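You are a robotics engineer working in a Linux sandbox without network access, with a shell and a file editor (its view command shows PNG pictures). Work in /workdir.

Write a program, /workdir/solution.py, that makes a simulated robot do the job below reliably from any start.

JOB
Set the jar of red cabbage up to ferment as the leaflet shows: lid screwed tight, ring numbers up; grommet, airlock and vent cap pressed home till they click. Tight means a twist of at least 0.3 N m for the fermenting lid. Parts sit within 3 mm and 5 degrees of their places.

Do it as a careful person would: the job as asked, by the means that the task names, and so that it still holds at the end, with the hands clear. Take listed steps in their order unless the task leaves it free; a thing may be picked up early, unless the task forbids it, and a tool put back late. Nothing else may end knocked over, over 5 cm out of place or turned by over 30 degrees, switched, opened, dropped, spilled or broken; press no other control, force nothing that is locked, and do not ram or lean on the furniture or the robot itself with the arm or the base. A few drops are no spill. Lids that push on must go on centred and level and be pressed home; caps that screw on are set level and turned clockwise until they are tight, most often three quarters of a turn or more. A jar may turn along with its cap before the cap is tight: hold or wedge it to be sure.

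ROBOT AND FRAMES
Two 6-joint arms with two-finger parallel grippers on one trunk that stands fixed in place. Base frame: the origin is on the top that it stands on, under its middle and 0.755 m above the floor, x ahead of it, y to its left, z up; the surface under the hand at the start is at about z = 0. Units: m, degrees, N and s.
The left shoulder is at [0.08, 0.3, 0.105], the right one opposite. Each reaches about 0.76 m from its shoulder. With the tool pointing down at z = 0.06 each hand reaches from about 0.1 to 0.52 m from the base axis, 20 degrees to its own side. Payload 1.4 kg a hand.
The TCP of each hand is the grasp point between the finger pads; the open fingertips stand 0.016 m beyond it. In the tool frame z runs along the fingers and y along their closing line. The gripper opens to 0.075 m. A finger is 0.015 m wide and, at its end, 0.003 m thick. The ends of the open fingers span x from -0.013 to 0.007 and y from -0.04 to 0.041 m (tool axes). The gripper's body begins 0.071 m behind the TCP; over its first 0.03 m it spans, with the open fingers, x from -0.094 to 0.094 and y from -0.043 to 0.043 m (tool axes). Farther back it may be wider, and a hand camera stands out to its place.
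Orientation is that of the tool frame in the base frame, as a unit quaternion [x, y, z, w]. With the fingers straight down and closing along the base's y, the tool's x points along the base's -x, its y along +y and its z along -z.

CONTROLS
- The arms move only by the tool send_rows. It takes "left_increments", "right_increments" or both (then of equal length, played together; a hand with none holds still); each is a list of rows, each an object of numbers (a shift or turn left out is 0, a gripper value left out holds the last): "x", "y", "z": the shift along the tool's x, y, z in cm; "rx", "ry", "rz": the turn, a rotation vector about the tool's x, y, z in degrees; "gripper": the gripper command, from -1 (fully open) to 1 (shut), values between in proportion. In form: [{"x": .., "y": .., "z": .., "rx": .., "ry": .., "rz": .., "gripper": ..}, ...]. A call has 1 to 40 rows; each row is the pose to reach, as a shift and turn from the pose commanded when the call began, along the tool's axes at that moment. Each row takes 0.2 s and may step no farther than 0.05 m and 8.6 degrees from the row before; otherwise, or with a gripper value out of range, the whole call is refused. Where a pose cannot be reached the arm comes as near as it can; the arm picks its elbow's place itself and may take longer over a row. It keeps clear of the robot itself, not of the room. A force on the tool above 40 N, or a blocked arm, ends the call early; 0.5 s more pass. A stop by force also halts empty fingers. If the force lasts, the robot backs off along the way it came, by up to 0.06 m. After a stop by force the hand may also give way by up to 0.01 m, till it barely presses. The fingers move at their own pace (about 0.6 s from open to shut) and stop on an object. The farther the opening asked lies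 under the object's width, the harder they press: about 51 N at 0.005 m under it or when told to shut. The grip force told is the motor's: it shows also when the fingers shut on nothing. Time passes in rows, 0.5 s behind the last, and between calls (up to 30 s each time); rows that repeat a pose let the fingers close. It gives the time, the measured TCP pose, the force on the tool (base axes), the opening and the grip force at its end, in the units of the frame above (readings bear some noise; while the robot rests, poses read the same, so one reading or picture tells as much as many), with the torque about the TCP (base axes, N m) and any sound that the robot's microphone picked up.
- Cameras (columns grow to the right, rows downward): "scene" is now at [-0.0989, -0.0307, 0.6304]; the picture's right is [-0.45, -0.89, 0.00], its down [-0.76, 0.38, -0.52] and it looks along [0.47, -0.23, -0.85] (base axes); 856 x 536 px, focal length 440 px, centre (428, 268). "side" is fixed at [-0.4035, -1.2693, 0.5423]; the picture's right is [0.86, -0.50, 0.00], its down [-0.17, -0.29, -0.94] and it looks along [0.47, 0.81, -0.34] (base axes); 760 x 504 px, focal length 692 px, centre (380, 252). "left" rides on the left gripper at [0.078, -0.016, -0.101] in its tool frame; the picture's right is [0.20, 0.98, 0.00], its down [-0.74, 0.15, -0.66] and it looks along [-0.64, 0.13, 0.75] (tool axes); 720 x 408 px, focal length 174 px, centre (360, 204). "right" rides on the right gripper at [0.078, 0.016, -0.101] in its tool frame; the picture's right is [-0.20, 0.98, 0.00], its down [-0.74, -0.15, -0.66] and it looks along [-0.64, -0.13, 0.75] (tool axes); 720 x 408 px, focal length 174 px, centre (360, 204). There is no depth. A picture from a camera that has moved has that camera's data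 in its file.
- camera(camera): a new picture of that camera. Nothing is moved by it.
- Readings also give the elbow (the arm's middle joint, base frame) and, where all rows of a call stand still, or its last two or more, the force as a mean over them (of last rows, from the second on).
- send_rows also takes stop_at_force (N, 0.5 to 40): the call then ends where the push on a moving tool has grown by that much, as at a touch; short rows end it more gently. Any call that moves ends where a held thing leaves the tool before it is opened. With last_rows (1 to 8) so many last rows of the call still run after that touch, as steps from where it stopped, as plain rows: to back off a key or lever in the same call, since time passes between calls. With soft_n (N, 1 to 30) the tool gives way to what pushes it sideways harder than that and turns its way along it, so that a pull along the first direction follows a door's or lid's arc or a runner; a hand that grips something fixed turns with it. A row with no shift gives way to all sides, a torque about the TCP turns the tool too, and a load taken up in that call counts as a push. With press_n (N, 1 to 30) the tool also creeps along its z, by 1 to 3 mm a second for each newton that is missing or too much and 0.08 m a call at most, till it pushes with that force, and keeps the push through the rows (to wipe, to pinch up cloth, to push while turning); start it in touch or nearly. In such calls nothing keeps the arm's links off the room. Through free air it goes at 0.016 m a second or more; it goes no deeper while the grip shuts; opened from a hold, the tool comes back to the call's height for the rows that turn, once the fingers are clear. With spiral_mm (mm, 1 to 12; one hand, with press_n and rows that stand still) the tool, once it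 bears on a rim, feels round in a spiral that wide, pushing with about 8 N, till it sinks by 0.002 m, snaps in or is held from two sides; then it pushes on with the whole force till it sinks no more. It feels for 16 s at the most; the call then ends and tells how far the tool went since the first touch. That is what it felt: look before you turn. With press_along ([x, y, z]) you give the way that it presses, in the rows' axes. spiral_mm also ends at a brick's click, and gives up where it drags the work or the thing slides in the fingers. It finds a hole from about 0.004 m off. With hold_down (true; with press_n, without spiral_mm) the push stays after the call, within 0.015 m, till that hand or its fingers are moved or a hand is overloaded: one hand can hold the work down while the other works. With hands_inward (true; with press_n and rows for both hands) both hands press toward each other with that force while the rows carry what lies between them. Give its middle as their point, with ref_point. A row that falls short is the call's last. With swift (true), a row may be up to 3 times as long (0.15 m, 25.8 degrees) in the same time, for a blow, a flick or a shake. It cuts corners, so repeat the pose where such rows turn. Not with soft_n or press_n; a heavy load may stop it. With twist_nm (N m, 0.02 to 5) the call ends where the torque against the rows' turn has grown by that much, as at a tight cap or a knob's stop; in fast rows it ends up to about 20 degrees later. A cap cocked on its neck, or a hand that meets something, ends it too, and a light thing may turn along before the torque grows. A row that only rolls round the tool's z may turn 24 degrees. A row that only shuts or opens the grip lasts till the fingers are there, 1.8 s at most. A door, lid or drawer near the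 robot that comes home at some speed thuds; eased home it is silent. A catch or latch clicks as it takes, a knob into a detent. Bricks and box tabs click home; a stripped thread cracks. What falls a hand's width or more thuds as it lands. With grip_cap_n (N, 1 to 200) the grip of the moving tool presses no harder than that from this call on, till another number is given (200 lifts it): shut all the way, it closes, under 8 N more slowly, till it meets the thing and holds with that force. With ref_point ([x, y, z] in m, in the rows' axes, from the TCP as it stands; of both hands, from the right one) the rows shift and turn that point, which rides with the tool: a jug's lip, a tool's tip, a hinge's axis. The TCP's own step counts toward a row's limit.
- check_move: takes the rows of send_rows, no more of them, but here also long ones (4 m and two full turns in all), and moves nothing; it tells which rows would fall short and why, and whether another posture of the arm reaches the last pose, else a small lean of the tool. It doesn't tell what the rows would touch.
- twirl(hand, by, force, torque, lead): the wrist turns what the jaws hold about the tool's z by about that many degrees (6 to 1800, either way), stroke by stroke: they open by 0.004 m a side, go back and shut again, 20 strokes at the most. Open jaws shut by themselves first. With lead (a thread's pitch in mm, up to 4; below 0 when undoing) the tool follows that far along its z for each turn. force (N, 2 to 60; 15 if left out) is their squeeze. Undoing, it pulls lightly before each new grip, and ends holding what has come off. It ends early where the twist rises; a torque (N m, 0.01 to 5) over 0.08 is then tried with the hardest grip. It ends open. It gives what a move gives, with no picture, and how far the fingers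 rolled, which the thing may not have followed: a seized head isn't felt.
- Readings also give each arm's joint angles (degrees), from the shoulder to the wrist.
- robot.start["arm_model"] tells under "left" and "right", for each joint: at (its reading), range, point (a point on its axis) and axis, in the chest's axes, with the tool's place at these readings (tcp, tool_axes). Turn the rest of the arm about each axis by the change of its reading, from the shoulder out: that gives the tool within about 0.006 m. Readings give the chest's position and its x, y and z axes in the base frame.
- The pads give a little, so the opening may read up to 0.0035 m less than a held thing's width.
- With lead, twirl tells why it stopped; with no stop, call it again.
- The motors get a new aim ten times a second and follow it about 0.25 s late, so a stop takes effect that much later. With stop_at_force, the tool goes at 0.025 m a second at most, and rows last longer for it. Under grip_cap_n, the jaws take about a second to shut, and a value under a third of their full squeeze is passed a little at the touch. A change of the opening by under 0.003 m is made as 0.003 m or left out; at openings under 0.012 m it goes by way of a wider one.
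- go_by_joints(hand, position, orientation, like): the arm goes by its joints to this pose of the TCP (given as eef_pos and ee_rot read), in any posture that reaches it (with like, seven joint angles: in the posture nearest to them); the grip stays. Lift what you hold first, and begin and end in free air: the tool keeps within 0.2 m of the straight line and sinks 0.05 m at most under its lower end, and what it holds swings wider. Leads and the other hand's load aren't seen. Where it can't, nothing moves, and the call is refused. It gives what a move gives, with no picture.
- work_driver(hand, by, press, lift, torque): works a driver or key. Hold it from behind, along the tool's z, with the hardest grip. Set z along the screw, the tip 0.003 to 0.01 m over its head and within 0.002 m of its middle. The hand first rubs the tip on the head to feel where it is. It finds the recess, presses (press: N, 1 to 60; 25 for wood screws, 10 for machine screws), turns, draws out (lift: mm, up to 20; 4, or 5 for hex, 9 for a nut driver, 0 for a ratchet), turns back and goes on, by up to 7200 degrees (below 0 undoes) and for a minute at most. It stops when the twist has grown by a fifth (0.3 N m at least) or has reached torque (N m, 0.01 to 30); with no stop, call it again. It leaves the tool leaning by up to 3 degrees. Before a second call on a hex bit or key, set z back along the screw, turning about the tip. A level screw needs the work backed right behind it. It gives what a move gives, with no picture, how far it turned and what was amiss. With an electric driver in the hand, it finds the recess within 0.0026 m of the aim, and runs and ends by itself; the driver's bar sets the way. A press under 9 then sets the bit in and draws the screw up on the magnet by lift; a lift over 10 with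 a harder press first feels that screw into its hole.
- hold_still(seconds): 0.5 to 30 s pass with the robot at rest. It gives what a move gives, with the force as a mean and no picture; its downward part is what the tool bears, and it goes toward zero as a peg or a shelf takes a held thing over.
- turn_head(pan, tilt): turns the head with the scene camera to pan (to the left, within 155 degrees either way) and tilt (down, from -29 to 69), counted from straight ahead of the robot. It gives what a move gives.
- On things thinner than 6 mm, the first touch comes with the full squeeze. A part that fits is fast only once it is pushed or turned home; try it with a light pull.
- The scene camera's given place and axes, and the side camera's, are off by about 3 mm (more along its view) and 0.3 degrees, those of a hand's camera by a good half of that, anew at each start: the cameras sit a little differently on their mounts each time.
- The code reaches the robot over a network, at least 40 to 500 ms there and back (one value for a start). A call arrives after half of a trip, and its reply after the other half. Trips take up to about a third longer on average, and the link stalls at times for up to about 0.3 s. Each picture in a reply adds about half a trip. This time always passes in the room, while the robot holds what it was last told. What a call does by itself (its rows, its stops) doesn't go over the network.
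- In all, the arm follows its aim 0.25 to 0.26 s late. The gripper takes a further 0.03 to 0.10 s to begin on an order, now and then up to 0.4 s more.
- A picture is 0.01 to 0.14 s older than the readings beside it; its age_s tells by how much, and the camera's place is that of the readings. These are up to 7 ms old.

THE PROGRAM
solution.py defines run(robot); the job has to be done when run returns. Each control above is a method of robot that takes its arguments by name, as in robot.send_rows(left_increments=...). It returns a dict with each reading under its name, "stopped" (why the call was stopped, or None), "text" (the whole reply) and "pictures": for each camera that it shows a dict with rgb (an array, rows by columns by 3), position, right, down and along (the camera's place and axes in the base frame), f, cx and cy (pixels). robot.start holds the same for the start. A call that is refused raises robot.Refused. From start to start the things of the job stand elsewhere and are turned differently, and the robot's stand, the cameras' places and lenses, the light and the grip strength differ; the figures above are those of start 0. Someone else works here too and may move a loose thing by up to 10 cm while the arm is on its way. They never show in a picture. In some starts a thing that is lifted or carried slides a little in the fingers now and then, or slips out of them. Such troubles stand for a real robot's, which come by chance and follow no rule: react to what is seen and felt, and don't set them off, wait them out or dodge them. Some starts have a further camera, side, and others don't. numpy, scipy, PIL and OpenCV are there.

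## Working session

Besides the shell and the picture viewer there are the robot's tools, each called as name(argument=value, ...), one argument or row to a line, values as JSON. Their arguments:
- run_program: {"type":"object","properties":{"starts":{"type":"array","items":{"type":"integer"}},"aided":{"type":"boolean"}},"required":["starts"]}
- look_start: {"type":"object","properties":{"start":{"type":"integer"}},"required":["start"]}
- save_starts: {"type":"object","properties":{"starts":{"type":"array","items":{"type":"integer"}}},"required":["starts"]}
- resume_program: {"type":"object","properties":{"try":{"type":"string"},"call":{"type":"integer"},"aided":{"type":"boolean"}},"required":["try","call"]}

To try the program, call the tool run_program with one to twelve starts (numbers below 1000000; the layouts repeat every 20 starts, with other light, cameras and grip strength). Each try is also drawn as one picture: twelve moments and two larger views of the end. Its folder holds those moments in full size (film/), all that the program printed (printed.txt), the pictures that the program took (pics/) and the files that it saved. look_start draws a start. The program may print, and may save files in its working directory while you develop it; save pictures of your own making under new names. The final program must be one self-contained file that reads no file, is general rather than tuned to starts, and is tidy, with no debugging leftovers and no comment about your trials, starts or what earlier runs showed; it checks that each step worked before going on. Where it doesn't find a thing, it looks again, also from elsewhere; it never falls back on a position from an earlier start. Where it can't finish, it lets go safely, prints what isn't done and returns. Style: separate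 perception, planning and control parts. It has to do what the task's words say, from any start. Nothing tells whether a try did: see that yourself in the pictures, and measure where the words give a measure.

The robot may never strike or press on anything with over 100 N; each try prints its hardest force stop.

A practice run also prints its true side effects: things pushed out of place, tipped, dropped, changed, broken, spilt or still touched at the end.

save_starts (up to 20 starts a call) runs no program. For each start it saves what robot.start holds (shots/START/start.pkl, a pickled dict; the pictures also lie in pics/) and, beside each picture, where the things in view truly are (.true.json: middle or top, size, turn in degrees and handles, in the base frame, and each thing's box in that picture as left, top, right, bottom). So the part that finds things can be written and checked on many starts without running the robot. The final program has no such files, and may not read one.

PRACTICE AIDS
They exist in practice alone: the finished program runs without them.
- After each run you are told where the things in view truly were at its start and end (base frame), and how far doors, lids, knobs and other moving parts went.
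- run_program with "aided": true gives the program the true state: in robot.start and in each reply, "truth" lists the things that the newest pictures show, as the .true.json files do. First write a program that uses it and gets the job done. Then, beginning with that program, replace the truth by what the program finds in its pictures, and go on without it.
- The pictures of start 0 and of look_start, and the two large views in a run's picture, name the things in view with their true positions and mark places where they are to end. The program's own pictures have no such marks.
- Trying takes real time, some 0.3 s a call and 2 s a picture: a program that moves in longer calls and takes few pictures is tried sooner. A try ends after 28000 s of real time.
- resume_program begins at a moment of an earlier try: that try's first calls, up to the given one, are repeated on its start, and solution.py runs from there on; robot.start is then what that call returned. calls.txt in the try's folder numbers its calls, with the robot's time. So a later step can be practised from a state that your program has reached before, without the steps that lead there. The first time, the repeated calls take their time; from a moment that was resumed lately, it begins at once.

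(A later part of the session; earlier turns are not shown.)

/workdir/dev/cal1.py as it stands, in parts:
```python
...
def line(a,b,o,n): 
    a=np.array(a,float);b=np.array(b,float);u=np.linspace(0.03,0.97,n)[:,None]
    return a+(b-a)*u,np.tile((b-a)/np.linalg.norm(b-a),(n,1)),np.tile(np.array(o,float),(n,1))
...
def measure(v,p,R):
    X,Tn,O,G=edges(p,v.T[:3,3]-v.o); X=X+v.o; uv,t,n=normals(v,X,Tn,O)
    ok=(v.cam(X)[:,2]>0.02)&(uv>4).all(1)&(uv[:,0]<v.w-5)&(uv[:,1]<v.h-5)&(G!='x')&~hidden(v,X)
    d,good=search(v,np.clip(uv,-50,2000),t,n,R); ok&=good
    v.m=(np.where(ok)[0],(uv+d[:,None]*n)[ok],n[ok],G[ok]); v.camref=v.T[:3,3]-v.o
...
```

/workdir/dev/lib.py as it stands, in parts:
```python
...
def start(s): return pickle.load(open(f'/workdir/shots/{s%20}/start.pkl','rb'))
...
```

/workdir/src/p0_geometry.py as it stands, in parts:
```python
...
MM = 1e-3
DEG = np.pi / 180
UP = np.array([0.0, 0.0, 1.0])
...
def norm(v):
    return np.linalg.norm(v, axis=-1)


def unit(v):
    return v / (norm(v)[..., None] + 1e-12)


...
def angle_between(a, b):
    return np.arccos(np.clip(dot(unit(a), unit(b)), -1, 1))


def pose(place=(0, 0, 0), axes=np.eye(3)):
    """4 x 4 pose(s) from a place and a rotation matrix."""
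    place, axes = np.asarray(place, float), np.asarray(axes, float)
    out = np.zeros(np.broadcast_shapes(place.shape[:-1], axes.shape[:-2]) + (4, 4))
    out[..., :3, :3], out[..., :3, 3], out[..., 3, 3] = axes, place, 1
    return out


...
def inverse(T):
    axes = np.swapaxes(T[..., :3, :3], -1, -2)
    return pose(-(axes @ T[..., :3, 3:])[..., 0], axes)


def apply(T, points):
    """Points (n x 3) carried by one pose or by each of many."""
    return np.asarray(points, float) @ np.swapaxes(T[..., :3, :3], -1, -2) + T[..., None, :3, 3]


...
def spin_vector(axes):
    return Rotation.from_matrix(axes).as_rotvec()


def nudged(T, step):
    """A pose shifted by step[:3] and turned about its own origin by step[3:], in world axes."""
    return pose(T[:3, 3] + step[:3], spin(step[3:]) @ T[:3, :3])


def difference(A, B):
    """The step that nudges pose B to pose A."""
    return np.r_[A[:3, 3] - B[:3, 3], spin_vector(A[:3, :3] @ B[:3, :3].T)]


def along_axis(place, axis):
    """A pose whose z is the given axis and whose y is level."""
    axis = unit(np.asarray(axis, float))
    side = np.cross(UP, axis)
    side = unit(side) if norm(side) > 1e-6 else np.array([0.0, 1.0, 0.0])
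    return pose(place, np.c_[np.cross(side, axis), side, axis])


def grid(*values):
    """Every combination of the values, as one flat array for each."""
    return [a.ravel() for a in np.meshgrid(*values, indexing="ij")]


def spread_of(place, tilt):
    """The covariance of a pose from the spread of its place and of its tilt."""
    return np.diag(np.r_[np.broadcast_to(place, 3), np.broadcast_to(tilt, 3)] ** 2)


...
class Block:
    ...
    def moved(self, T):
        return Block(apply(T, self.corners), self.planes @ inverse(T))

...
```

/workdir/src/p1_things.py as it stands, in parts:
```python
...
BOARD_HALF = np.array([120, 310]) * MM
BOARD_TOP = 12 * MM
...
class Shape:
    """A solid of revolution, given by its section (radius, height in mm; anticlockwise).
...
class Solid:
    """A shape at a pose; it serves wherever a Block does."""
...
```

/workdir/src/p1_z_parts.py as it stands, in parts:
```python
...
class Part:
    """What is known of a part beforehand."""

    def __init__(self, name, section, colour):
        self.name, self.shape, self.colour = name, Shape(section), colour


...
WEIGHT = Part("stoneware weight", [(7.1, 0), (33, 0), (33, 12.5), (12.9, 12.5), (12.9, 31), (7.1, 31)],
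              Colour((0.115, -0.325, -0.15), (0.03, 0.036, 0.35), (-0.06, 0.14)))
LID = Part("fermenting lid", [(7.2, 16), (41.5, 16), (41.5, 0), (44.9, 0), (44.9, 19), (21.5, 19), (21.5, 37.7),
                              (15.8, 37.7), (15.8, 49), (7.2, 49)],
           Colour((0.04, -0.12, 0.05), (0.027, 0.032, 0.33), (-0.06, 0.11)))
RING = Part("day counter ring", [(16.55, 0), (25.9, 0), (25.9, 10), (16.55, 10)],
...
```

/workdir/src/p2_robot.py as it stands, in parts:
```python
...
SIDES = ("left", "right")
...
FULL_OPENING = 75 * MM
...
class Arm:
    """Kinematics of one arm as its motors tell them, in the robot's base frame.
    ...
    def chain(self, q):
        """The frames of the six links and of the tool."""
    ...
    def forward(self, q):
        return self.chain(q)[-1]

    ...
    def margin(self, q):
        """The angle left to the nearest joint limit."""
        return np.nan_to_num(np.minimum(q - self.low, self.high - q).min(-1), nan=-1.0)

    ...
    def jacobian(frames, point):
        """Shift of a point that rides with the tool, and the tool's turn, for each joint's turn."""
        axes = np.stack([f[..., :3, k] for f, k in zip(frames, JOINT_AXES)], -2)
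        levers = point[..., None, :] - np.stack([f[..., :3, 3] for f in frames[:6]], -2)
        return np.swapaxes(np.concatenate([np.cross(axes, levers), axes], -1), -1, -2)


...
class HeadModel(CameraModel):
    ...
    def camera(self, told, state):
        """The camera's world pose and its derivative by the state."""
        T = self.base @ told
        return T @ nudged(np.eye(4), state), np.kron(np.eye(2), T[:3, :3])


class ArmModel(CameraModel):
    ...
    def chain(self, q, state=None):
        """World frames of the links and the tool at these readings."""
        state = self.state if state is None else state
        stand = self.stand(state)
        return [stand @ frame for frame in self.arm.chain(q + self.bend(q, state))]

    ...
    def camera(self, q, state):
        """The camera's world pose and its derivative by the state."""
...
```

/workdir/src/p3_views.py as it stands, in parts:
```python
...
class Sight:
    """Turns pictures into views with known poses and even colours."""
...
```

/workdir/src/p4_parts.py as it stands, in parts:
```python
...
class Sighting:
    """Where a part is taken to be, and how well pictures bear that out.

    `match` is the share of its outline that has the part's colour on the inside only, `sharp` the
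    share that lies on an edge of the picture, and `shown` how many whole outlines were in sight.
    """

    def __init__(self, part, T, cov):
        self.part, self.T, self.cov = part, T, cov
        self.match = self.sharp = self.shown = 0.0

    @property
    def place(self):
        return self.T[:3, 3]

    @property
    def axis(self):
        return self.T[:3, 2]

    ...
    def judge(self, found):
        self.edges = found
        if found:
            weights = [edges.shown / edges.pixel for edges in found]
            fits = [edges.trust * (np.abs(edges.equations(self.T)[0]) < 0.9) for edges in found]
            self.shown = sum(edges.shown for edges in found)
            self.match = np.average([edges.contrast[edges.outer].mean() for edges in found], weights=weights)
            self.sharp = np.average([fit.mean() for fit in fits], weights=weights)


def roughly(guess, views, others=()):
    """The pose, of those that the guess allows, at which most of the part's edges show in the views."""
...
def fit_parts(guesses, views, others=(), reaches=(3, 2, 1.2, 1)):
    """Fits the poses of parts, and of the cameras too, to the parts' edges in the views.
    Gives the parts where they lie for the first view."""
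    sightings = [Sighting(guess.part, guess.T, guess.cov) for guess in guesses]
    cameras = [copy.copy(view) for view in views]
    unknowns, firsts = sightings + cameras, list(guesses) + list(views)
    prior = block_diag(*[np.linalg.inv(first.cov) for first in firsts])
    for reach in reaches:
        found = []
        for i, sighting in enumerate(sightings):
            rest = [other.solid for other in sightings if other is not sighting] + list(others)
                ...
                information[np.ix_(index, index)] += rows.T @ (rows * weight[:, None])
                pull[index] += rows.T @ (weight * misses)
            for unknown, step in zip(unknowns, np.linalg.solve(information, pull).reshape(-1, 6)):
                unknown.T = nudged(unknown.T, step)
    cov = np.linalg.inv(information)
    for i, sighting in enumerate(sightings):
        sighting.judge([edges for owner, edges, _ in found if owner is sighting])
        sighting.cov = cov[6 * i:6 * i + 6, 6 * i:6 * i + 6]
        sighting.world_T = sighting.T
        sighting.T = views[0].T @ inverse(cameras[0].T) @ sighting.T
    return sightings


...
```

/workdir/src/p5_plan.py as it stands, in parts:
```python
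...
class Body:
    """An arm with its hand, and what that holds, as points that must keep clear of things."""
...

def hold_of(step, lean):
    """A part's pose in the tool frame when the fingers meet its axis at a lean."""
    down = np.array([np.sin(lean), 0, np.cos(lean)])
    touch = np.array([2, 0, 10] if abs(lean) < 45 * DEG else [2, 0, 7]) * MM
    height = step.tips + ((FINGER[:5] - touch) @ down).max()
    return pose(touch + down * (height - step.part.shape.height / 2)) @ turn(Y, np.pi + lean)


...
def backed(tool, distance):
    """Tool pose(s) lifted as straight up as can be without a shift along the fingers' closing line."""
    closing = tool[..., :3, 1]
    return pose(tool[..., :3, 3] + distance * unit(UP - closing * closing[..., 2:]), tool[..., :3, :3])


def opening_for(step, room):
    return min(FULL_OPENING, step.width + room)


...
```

```bash
cd /workdir && cp -r src /tmp/src_bak0 && python3 - <<'E'
import re
p='src/p4_parts.py'; s=open(p).read()
s=s.replace('''    `match` is the share of its outline that has the part's colour on the inside only, `sharp` the
    share that lies on an edge of the picture, and `shown` how many whole outlines were in sight.
    """

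    def __init__(self, part, T, cov):
        self.part, self.T, self.cov = part, T, cov
''','''    `match` is the share of its outline that has the part's colour on the inside only, `sharp` the
    share that lies on an edge of the picture, and `shown` how many whole outlines were in sight.
    `seen` is its pose with the error of one camera's pose left in, so that it cancels for that hand.
    """

    def __init__(self, part, T, cov):
        self.part, self.T, self.seen, self.cov = part, T, T, cov
''')
s=s.replace('''        self.edges = found
''','''        self.edges = found  # DEV
''')
s=s.replace('''    Gives the parts where they lie for the first view."""''','''    They are given as seen from the first view too."""''')
s=s.replace('''        sighting.world_T = sighting.T
        sighting.T = views[0].T @ inverse(cameras[0].T) @ sighting.T
''','''        sighting.seen = views[0].T @ inverse(cameras[0].T) @ sighting.T
''')
s+='''

def rested(sighting):
    """A guess for a closer fit: the part set down on what is under it, and level if it nearly is."""
    level = angle_between(sighting.axis, UP) < 4.5 * DEG
    T = along_axis(sighting.place, UP if level else sighting.axis)
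    corners = apply(T, sighting.part.shape.corners)
    lift = (BOARD_TOP * (np.abs(corners[:, :2]) < BOARD_HALF - 2 * MM).all(1) - corners[:, 2]).max()
    if abs(lift) > 5 * MM:
        return Sighting(sighting.part, T, spread_of(4 * MM, 4 * DEG))
    T[2, 3] += lift
    return Sighting(sighting.part, T, spread_of(np.array([4, 4, 0.4 if level else 1.5]) * MM, (0.5 if level else 4) * DEG))


def look_over(known, view, earlier, others):
    """Fits a resting part anew in a fresh view, helped by earlier ones if it is still there."""
    guess = Sighting(known.part, known.T, spread_of(np.array([5, 5, 2]) * MM, 5 * DEG))
    alone = fit_parts([roughly(guess, [view], others)], [view], others)[0]
    if alone.quality < 0.35 or norm(alone.place - known.place) > 8 * MM:
        return alone
    views = [view] + earlier
    both = fit_parts([Sighting(known.part, alone.T, guess.cov)], views, others)[0]
    return fit_parts([rested(both)], views, others)[0]


def in_hand(part, expected, view, doubt=1.0):
    """Fits a held part in a view of that hand's own camera."""
    view = copy.copy(view)
    view.cov = spread_of(0.05 * MM, 0.01 * DEG)
    guess = Sighting(part, expected, spread_of(2.5 * MM * doubt, 5 * DEG * doubt))
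    return fit_parts([roughly(guess, [view])], [view])[0]
'''
open(p,'w').write(s)

p='src/p5_plan.py'; s=open(p).read()
s=s.replace('''def hold_of(step, lean):''','''def eased(count):
    """Shares of a way, one a row, that gather and lose speed gently."""
    rows = np.arange(1, count + 1)
    speeds = np.minimum(np.minimum(rows, rows[::-1]), 3)
    return np.cumsum(speeds) / speeds.sum()


def paced(arm, a, b, stride):
    """Postures, one a row, on the straight way from one to another."""
    shares = np.linspace(0, 1, 25)
    tools = arm.forward(a + shares[:, None] * (b - a))
    steps = inverse(tools[:-1]) @ tools[1:]
    gone = np.r_[0, np.cumsum(np.maximum(norm(steps[:, :3, 3]), 0.3 * norm(spin_vector(steps[:, :3, :3]))) + 1e-9)]
    return a + np.interp(eased(int(gone[-1] / stride) + 3) * gone[-1], gone, shares)[:, None] * (b - a)


def straight(A, B, stride):
    """Poses, one a row, on the straight line from one to another."""
    step = difference(B, A)
    length = max(norm(step[:3]), 0.2 * norm(step[3:]))
    return np.array([nudged(A, share * step) for share in eased(int(length / stride) + 3)])


def hold_of(step, lean):''')
s=s.replace('''def opening_for(step, room):''','''def way_out(body, tool, distance, obstacles):
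    """The tool pose, upward or straight back, to which a hand best draws away from what it has let go."""
    up = backed(tool, 1.0)[:3, 3] - tool[:3, 3]
    ways = unit(np.linspace(up, -tool[:3, 2], 5))
    tools = pose(tool[:3, 3] + ways[:, None] * np.linspace(0.25, 1, 4)[:, None] * distance, tool[:3, :3])
    return tools[body.cost(tools, obstacles, -5 * MM).argmin(), -1]


def opening_for(step, room):''')
open(p,'w').write(s)
E
cat > src/p6_control.py <<'E'


# ======================================================================================
# Control
# ======================================================================================

STIFFNESS = np.array([80.0, 80.0, 80.0, 10.0, 10.0, 10.0])
FRICTION = np.array([0.25, 0.45, 0.55, 0.37, 0.42, 0.25]) * DEG
SCATTER = np.array([0.13, 0.16, 0.25, 0.16, 0.11, 0.13]) * DEG
ROWS_PER_CALL = 40


class Trouble(Exception):
    """A step did not go as planned."""


class Interrupted(Trouble):
    """The robot ended a move early."""


class Hand:
    """Moves one arm. Its joints are soft and stick, so each is aimed ahead of where it is to go by
    a lead that is learnt on the way, and forces are made by aiming the joints farther still."""

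    def __init__(self, rig, side, arm):
        self.rig, self.side, self.arm = rig, side, arm
        self.aim, self.lost = self.q, True
        self.bias, self.way, self.load = np.zeros((3, 6))
        self.part = self.hold = None

    def reading(self, name):
        return self.rig.readings[f"{self.side}_{name}"]

    @property
    def q(self):
        return self.arm.joints_for(pose(self.reading("eef_pos"), Rotation.from_quat(self.reading("ee_rot")).as_matrix()))

    @property
    def opening(self):
        return self.reading("grip_width")

    @property
    def model(self):
        return self.rig.sight.models[self.side]

    @property
    def tool(self):
        return self.model.tool(self.q)

    @property
    def body(self):
        return Body(self.model, self.opening, self.part and Solid(self.part.shape, self.hold))

    def torques(self, q, point, force):
        """The joint torques that give a force at a point of the tool frame."""
        frames = self.model.chain(q)
        return force @ self.arm.jacobian(frames, apply(frames[-1], [point])[..., 0, :])[..., :3, :]

    def twist(self, point, axis):
        """The torque that the hand exerts about an axis, less what the joints' friction takes."""
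        frames = self.model.chain(self.q)
        torques = STIFFNESS * (self.aim - self.q - self.bias - FRICTION * self.way)
        return np.linalg.solve(self.arm.jacobian(frames, point).T, torques)[3:] @ axis

    def jump(self, q):
        """Goes to a posture by the robot's own planner, which makes the aim exactly known."""
        T = self.arm.forward(q)
        self.rig.call("go_by_joints", hand=self.side, position=T[:3, 3].tolist(),
                      orientation=Rotation.from_matrix(T[:3, :3]).as_quat().tolist())
        self.way = np.sign(q - self.aim) * (np.abs(q - self.aim) > 3 * FRICTION)
        self.aim, self.lost = q, False

    def send(self, aims, gripper=None, **options):
        """Plays joint aims as rows."""
        aims = np.clip(aims, self.arm.low + 0.2 * DEG, self.arm.high - 0.2 * DEG)
        for first in range(0, len(aims), ROWS_PER_CALL):
            part = aims[first:first + ROWS_PER_CALL]
            steps = inverse(self.arm.forward(self.aim)) @ self.arm.forward(part)
            values = np.c_[steps[:, :3, 3] * 100, spin_vector(steps[:, :3, :3]) / DEG]
            rows = [dict(zip(("x", "y", "z", "rx", "ry", "rz"), row)) for row in values.tolist()]
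            if gripper is not None:
                rows = [dict(row, gripper=gripper) for row in rows]
            reply = self.rig.call("send_rows", **{f"{self.side}_increments": rows}, **options)
            self.aim = part[-1]
            why = reply["stopped"] or next((key for key in reply if "approached as far" in key), None)
            if why:
                self.aim, self.way, self.load, self.lost = self.q + self.bias, np.zeros(6), np.zeros(6), True
                raise Interrupted(why)

    def follow(self, path, loads=0.0, since=None, rest=1):
        """Passes through the postures of a path, one a row, with extra joint torques if given."""
        loads = np.broadcast_to(loads, path.shape)
        bearing = self.torques(path, np.zeros(3), UP * (self.part.weight if self.part else 0))
        aims = []
        for step, q, load in zip(np.diff(path, axis=0, prepend=[self.q if since is None else since]), path, loads + bearing):
            self.way = np.clip(self.way + step / (0.02 * DEG), -1, 1)
            aims.append(q + self.bias + FRICTION * self.way + load / STIFFNESS)
        self.load = loads[-1]
        self.send(np.array(aims + aims[-1:] * rest))

    def travel(self, nodes, stride=30 * MM):
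        """Goes through free air from posture to posture and learns the joints' leads from where they end."""
        self.follow(np.concatenate([paced(self.arm, a, b, stride) for a, b in zip(nodes, nodes[1:])]))
        self.bias += 0.35 * np.clip(nodes[-1] - self.q, -DEG, DEG) * (np.abs(self.way) > 0.99)

    def joints_for(self, T):
        q = self.model.joints_for(T)
        if np.min(self.arm.margin(q)) < 0.5 * DEG:
            raise Trouble("a pose is out of the arm's reach")
        return q

    def glide(self, T, stride=10 * MM):
        """Takes the tool to a pose along a straight line."""
        self.follow(self.joints_for(straight(self.tool, T, stride)))

    def settle(self, q, measure, tolerance, tries=6):
        """Corrects the posture till its error, as the rows of the measure weigh it, is within the
        tolerance. Every move scatters, so only the joints that help most are moved."""
        for _ in range(tries):
            now = self.q
            error = measure @ (q - now)
            if norm(error) < tolerance:
                return True
            options = []
            for chosen in np.transpose(grid(*[(False, True)] * 6))[1:]:
                step = np.zeros(6)
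                step[chosen] = np.linalg.lstsq(measure[:, chosen], error, rcond=None)[0]
                cost = norm(error - measure @ step) ** 2 + ((measure * SCATTER * chosen) ** 2).sum()
                options.append((cost if self.arm.margin(now + step) > DEG else np.inf, step))
            step = min(options, key=lambda option: option[0])[1]
            self.shift(step)
            self.bias += 0.25 * np.clip(now + step - self.q, -DEG, DEG) * (step != 0)
        return norm(measure @ (q - self.q)) < tolerance

    def shift(self, step, rows=1):
        """Turns some joints a little and leaves the others at ease where they stick."""
        self.way = np.sign(step)
        self.follow(self.q + np.linspace(0, step, rows + 1)[1:], rest=0)

    def reach(self, T, weights, tolerance):
        """Settles the tool at a pose; the weights are for its errors along its own axes."""
        q = self.joints_for(T)
        rates = self.arm.jacobian(self.model.chain(q), T[:3, 3])
        return self.settle(q, np.r_[(T[:3, :3] * weights).T @ rates[:3], 0.02 * rates[3:]], tolerance, 4)

    def press(self, q, point, force):
        """Pushes from a posture with a force at a point of the tool frame; the force changes gradually."""
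        load = self.torques(q, point, force)
        change = difference(*self.arm.forward(np.array([q + load / STIFFNESS, self.aim])))
        rows = int(max(norm(change[:3]) / (12 * MM), norm(change[3:]) / (3 * DEG))) + 2
        shares = np.arange(1, rows + 1)[:, None] / rows
        before = self.aim - self.bias - FRICTION * self.way - self.load / STIFFNESS
        self.way = np.zeros(6)
        self.follow(before + shares * (q - before), self.load + shares * (load - self.load), before)

    def ease(self):
        """Takes all force off, where the arm stands."""
        q = self.q + self.bias
        self.way, self.load = np.zeros((2, 6))
        self.send(paced(self.arm, self.aim, q, 20 * MM))

    def grip(self, opening, force=200):
        """Moves the fingers to an opening; they stop on what is between them with at most that force."""
        command = float(np.clip(1 - 2 * opening / FULL_OPENING, -1, 1))
        self.send(np.array([self.aim] * 3), command, grip_cap_n=force)


class Rig:
    """The robot: its latest readings, its two hands and its cameras."""

    def __init__(self, robot):
        self.robot, self.readings, self.clicks = robot, robot.start, 0
        chest = np.round(robot.start["chest position"], 3)
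        arms = {side: Arm(robot.start["arm_model"][side], chest) for side in SIDES}
        self.sight = Sight(arms, robot.start["pictures"])
        self.hands = {side: Hand(self, side, arms[side]) for side in SIDES}

    def other(self, hand):
        return next(other for other in self.hands.values() if other is not hand)

    def call(self, control, **arguments):
        try:
            reply = getattr(self.robot, control)(**arguments)
        except self.robot.Refused as refusal:
            raise Trouble(f"{control} was refused: {refusal}")
        if "clock" in reply:
            self.readings = reply
            self.clicks += "click" in reply["text"]
        return reply

    def picture(self, camera):
        return self.call("camera", camera=camera)["pictures"][camera]

    def look(self, camera, things=(), picture=None):
        return self.sight.view(camera, picture or self.picture(camera),
                               {side: hand.q for side, hand in self.hands.items()},
                               {side: hand.opening for side, hand in self.hands.items()}, things)
E
python3 - <<'E'
p='/workdir/src/p1_z_parts.py'; s=open(p).read()
s=s.replace('''    """What is known of a part beforehand."""

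    def __init__(self, name, section, colour):
        self.name, self.shape, self.colour = name, Shape(section), colour
''','''    """What is known of a part beforehand; its weight is in newtons."""

    def __init__(self, name, section, colour, weight=0.1):
        self.name, self.shape, self.colour, self.weight = name, Shape(section), colour, weight
''')
s=s.replace("(0.03, 0.036, 0.35), (-0.06, 0.14)))","(0.03, 0.036, 0.35), (-0.06, 0.14)), 1.1)")
s=s.replace("(0.027, 0.032, 0.33), (-0.06, 0.11)))","(0.027, 0.032, 0.33), (-0.06, 0.11)), 0.35)")
open(p,'w').write(s)
E
grep -n "grip_cap\|Under grip" -r runs/*/calls.txt | head -3; head -c 1500 runs/011_start0/calls.txt; cat dev/e4.py; cat runs/01[0-3]*/printed.txt | head -60
```

```text
1 1.3 s go_by_joints
2 2.6 s go_by_joints
3 4.3 s send_rows
4 5.4 s send_rows
5 7.3 s send_rows
6 8.4 s send_rows
7 9.7 s send_rows
8 10.8 s send_rows
9 11.8 s send_rows
10 13.1 s send_rows
11 14.2 s send_rows
12 15.4 s send_rows
13 16.5 s send_rows
14 17.6 s send_rows
15 18.7 s send_rows
16 19.8 s send_rows
17 20.9 s send_rows
18 22.0 s send_rows
19 23.1 s send_rows
20 24.2 s send_rows
21 25.3 s send_rows
22 26.4 s send_rows
23 27.4 s send_rows
24 28.5 s send_rows
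25 29.6 s send_rows
26 30.7 s send_rows
27 31.8 s send_rows
28 32.9 s send_rows
29 34.0 s send_rows
30 35.1 s send_rows
31 36.2 s send_rows
32 37.4 s send_rows
33 38.6 s send_rows
34 39.7 s send_rows
35 41.1 s send_rows
36 42.1 s send_rows
37 43.2 s send_rows
38 44.3 s send_rows
39 46.3 s send_rows
40 47.4 s send_rows
41 48.5 s send_rows
42 49.6 s send_rows
43 50.7 s send_rows
44 51.8 s send_rows
45 52.9 s send_rows
46 54.0 s send_rows
47 55.1 s send_rows
48 56.4 s send_rows
49 57.5 s send_rows
50 58.6 s send_rows
51 59.7 s send_rows
52 60.7 s send_rows
53 61.8 s send_rows
54 62.9 s send_rows
55 64.0 s send_rows
56 66.9 s send_rows
57 68.0 s send_rows
58 70.9 s send_rows
59 72.0 s send_rows
60 74.9 s send_rows
61 76.0 s send_rows
62 78.9 s send_rows
63 80.0 s send_rows
64 81.3 s send_rows
65 84.8 s send_rows
66 86.2 s send_rows
67 90.5 s send_rows
68 92.0 s send_rows
69 95.6 s send_rows
70 97.0 s send_rows
71 101.2 s send_rows
72 102.5 s send_rows
73 106.1 s send_rows
74 107.4 s send_rows
75 111.7 s send_rows
76 11def run(robot):
    b=Bot(robot)
    P=np.array([0.34,0.0,0.23])
    b.goj('left',b.tool('left',np.array([0.39,0.3,0.17]),20)); b.goj('right',b.tool('right',np.array([0.39,-0.3,0.17]),20))
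    b.goj('left',b.tool('left',np.array([0.33,0.15,0.23]),30)); b.goj('right',b.tool('right',np.array([0.3,-0.2,0.25]),30))
    b.goj('left',b.tool('left',P,30)); b.pic('left','L')
    for p,lean,yaw in (([0.30,-0.12,0.33],35,0),([0.22,-0.11,0.31],35,10),([0.40,-0.13,0.3],45,40)):
        b.goj('right',b.tool('right',np.array(p),lean,0,yaw)); b.pic('right','R')
    b.gol('left',b.cmd['left'].copy(),hold=5,grip=1); b.pic('left','Lshut'); b.pic('right','Rshut')
    b.goj('right',b.tool('right',np.array([0.30,-0.12,0.33]),35)); b.pic('right','Rshut')
    for g in (0.5,0,-0.5):
        b.gol('left',b.cmd['left'].copy(),hold=4,grip=g); print(g,b.last['left_grip_width'],b.last['left_eef_pos']); b.pic('left','Lg')
    b.pic('scene')
    b.save()
Traceback (most recent call last):
  File "solution.py", line 746, in call
    reply = getattr(self.robot, control)(**arguments)
Refused: row 1 steps farther than a row can; nothing moved

During handling of the above exception, another exception occurred:

Traceback (most recent call last):
  File "solution.py", line 815, in run
    both('away',[2*s]*2,[2*s]*2)
    ~~~~^^^^^^^^^^^^^^^^^^^^^^^^
  File "solution.py", line 806, in both
    rig.call('send_rows',**k); D.append((tag,dl[-1],dr[-1],(L.q-q0[L])/DEG,(R.q-q0[R])/DEG,rig.readings['clock']))
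    ~~~~~~~~^^^^^^^^^^^^^^^^^
  File "solution.py", line 769, in _c
    r=_call(self,control,**k)
  File "solution.py", line 748, in call
    raise Trouble(f"{control} was refused: {refusal}")
<run_path>.Trouble: send_rows was refused: row 1 steps farther than a row can; nothing moved
```

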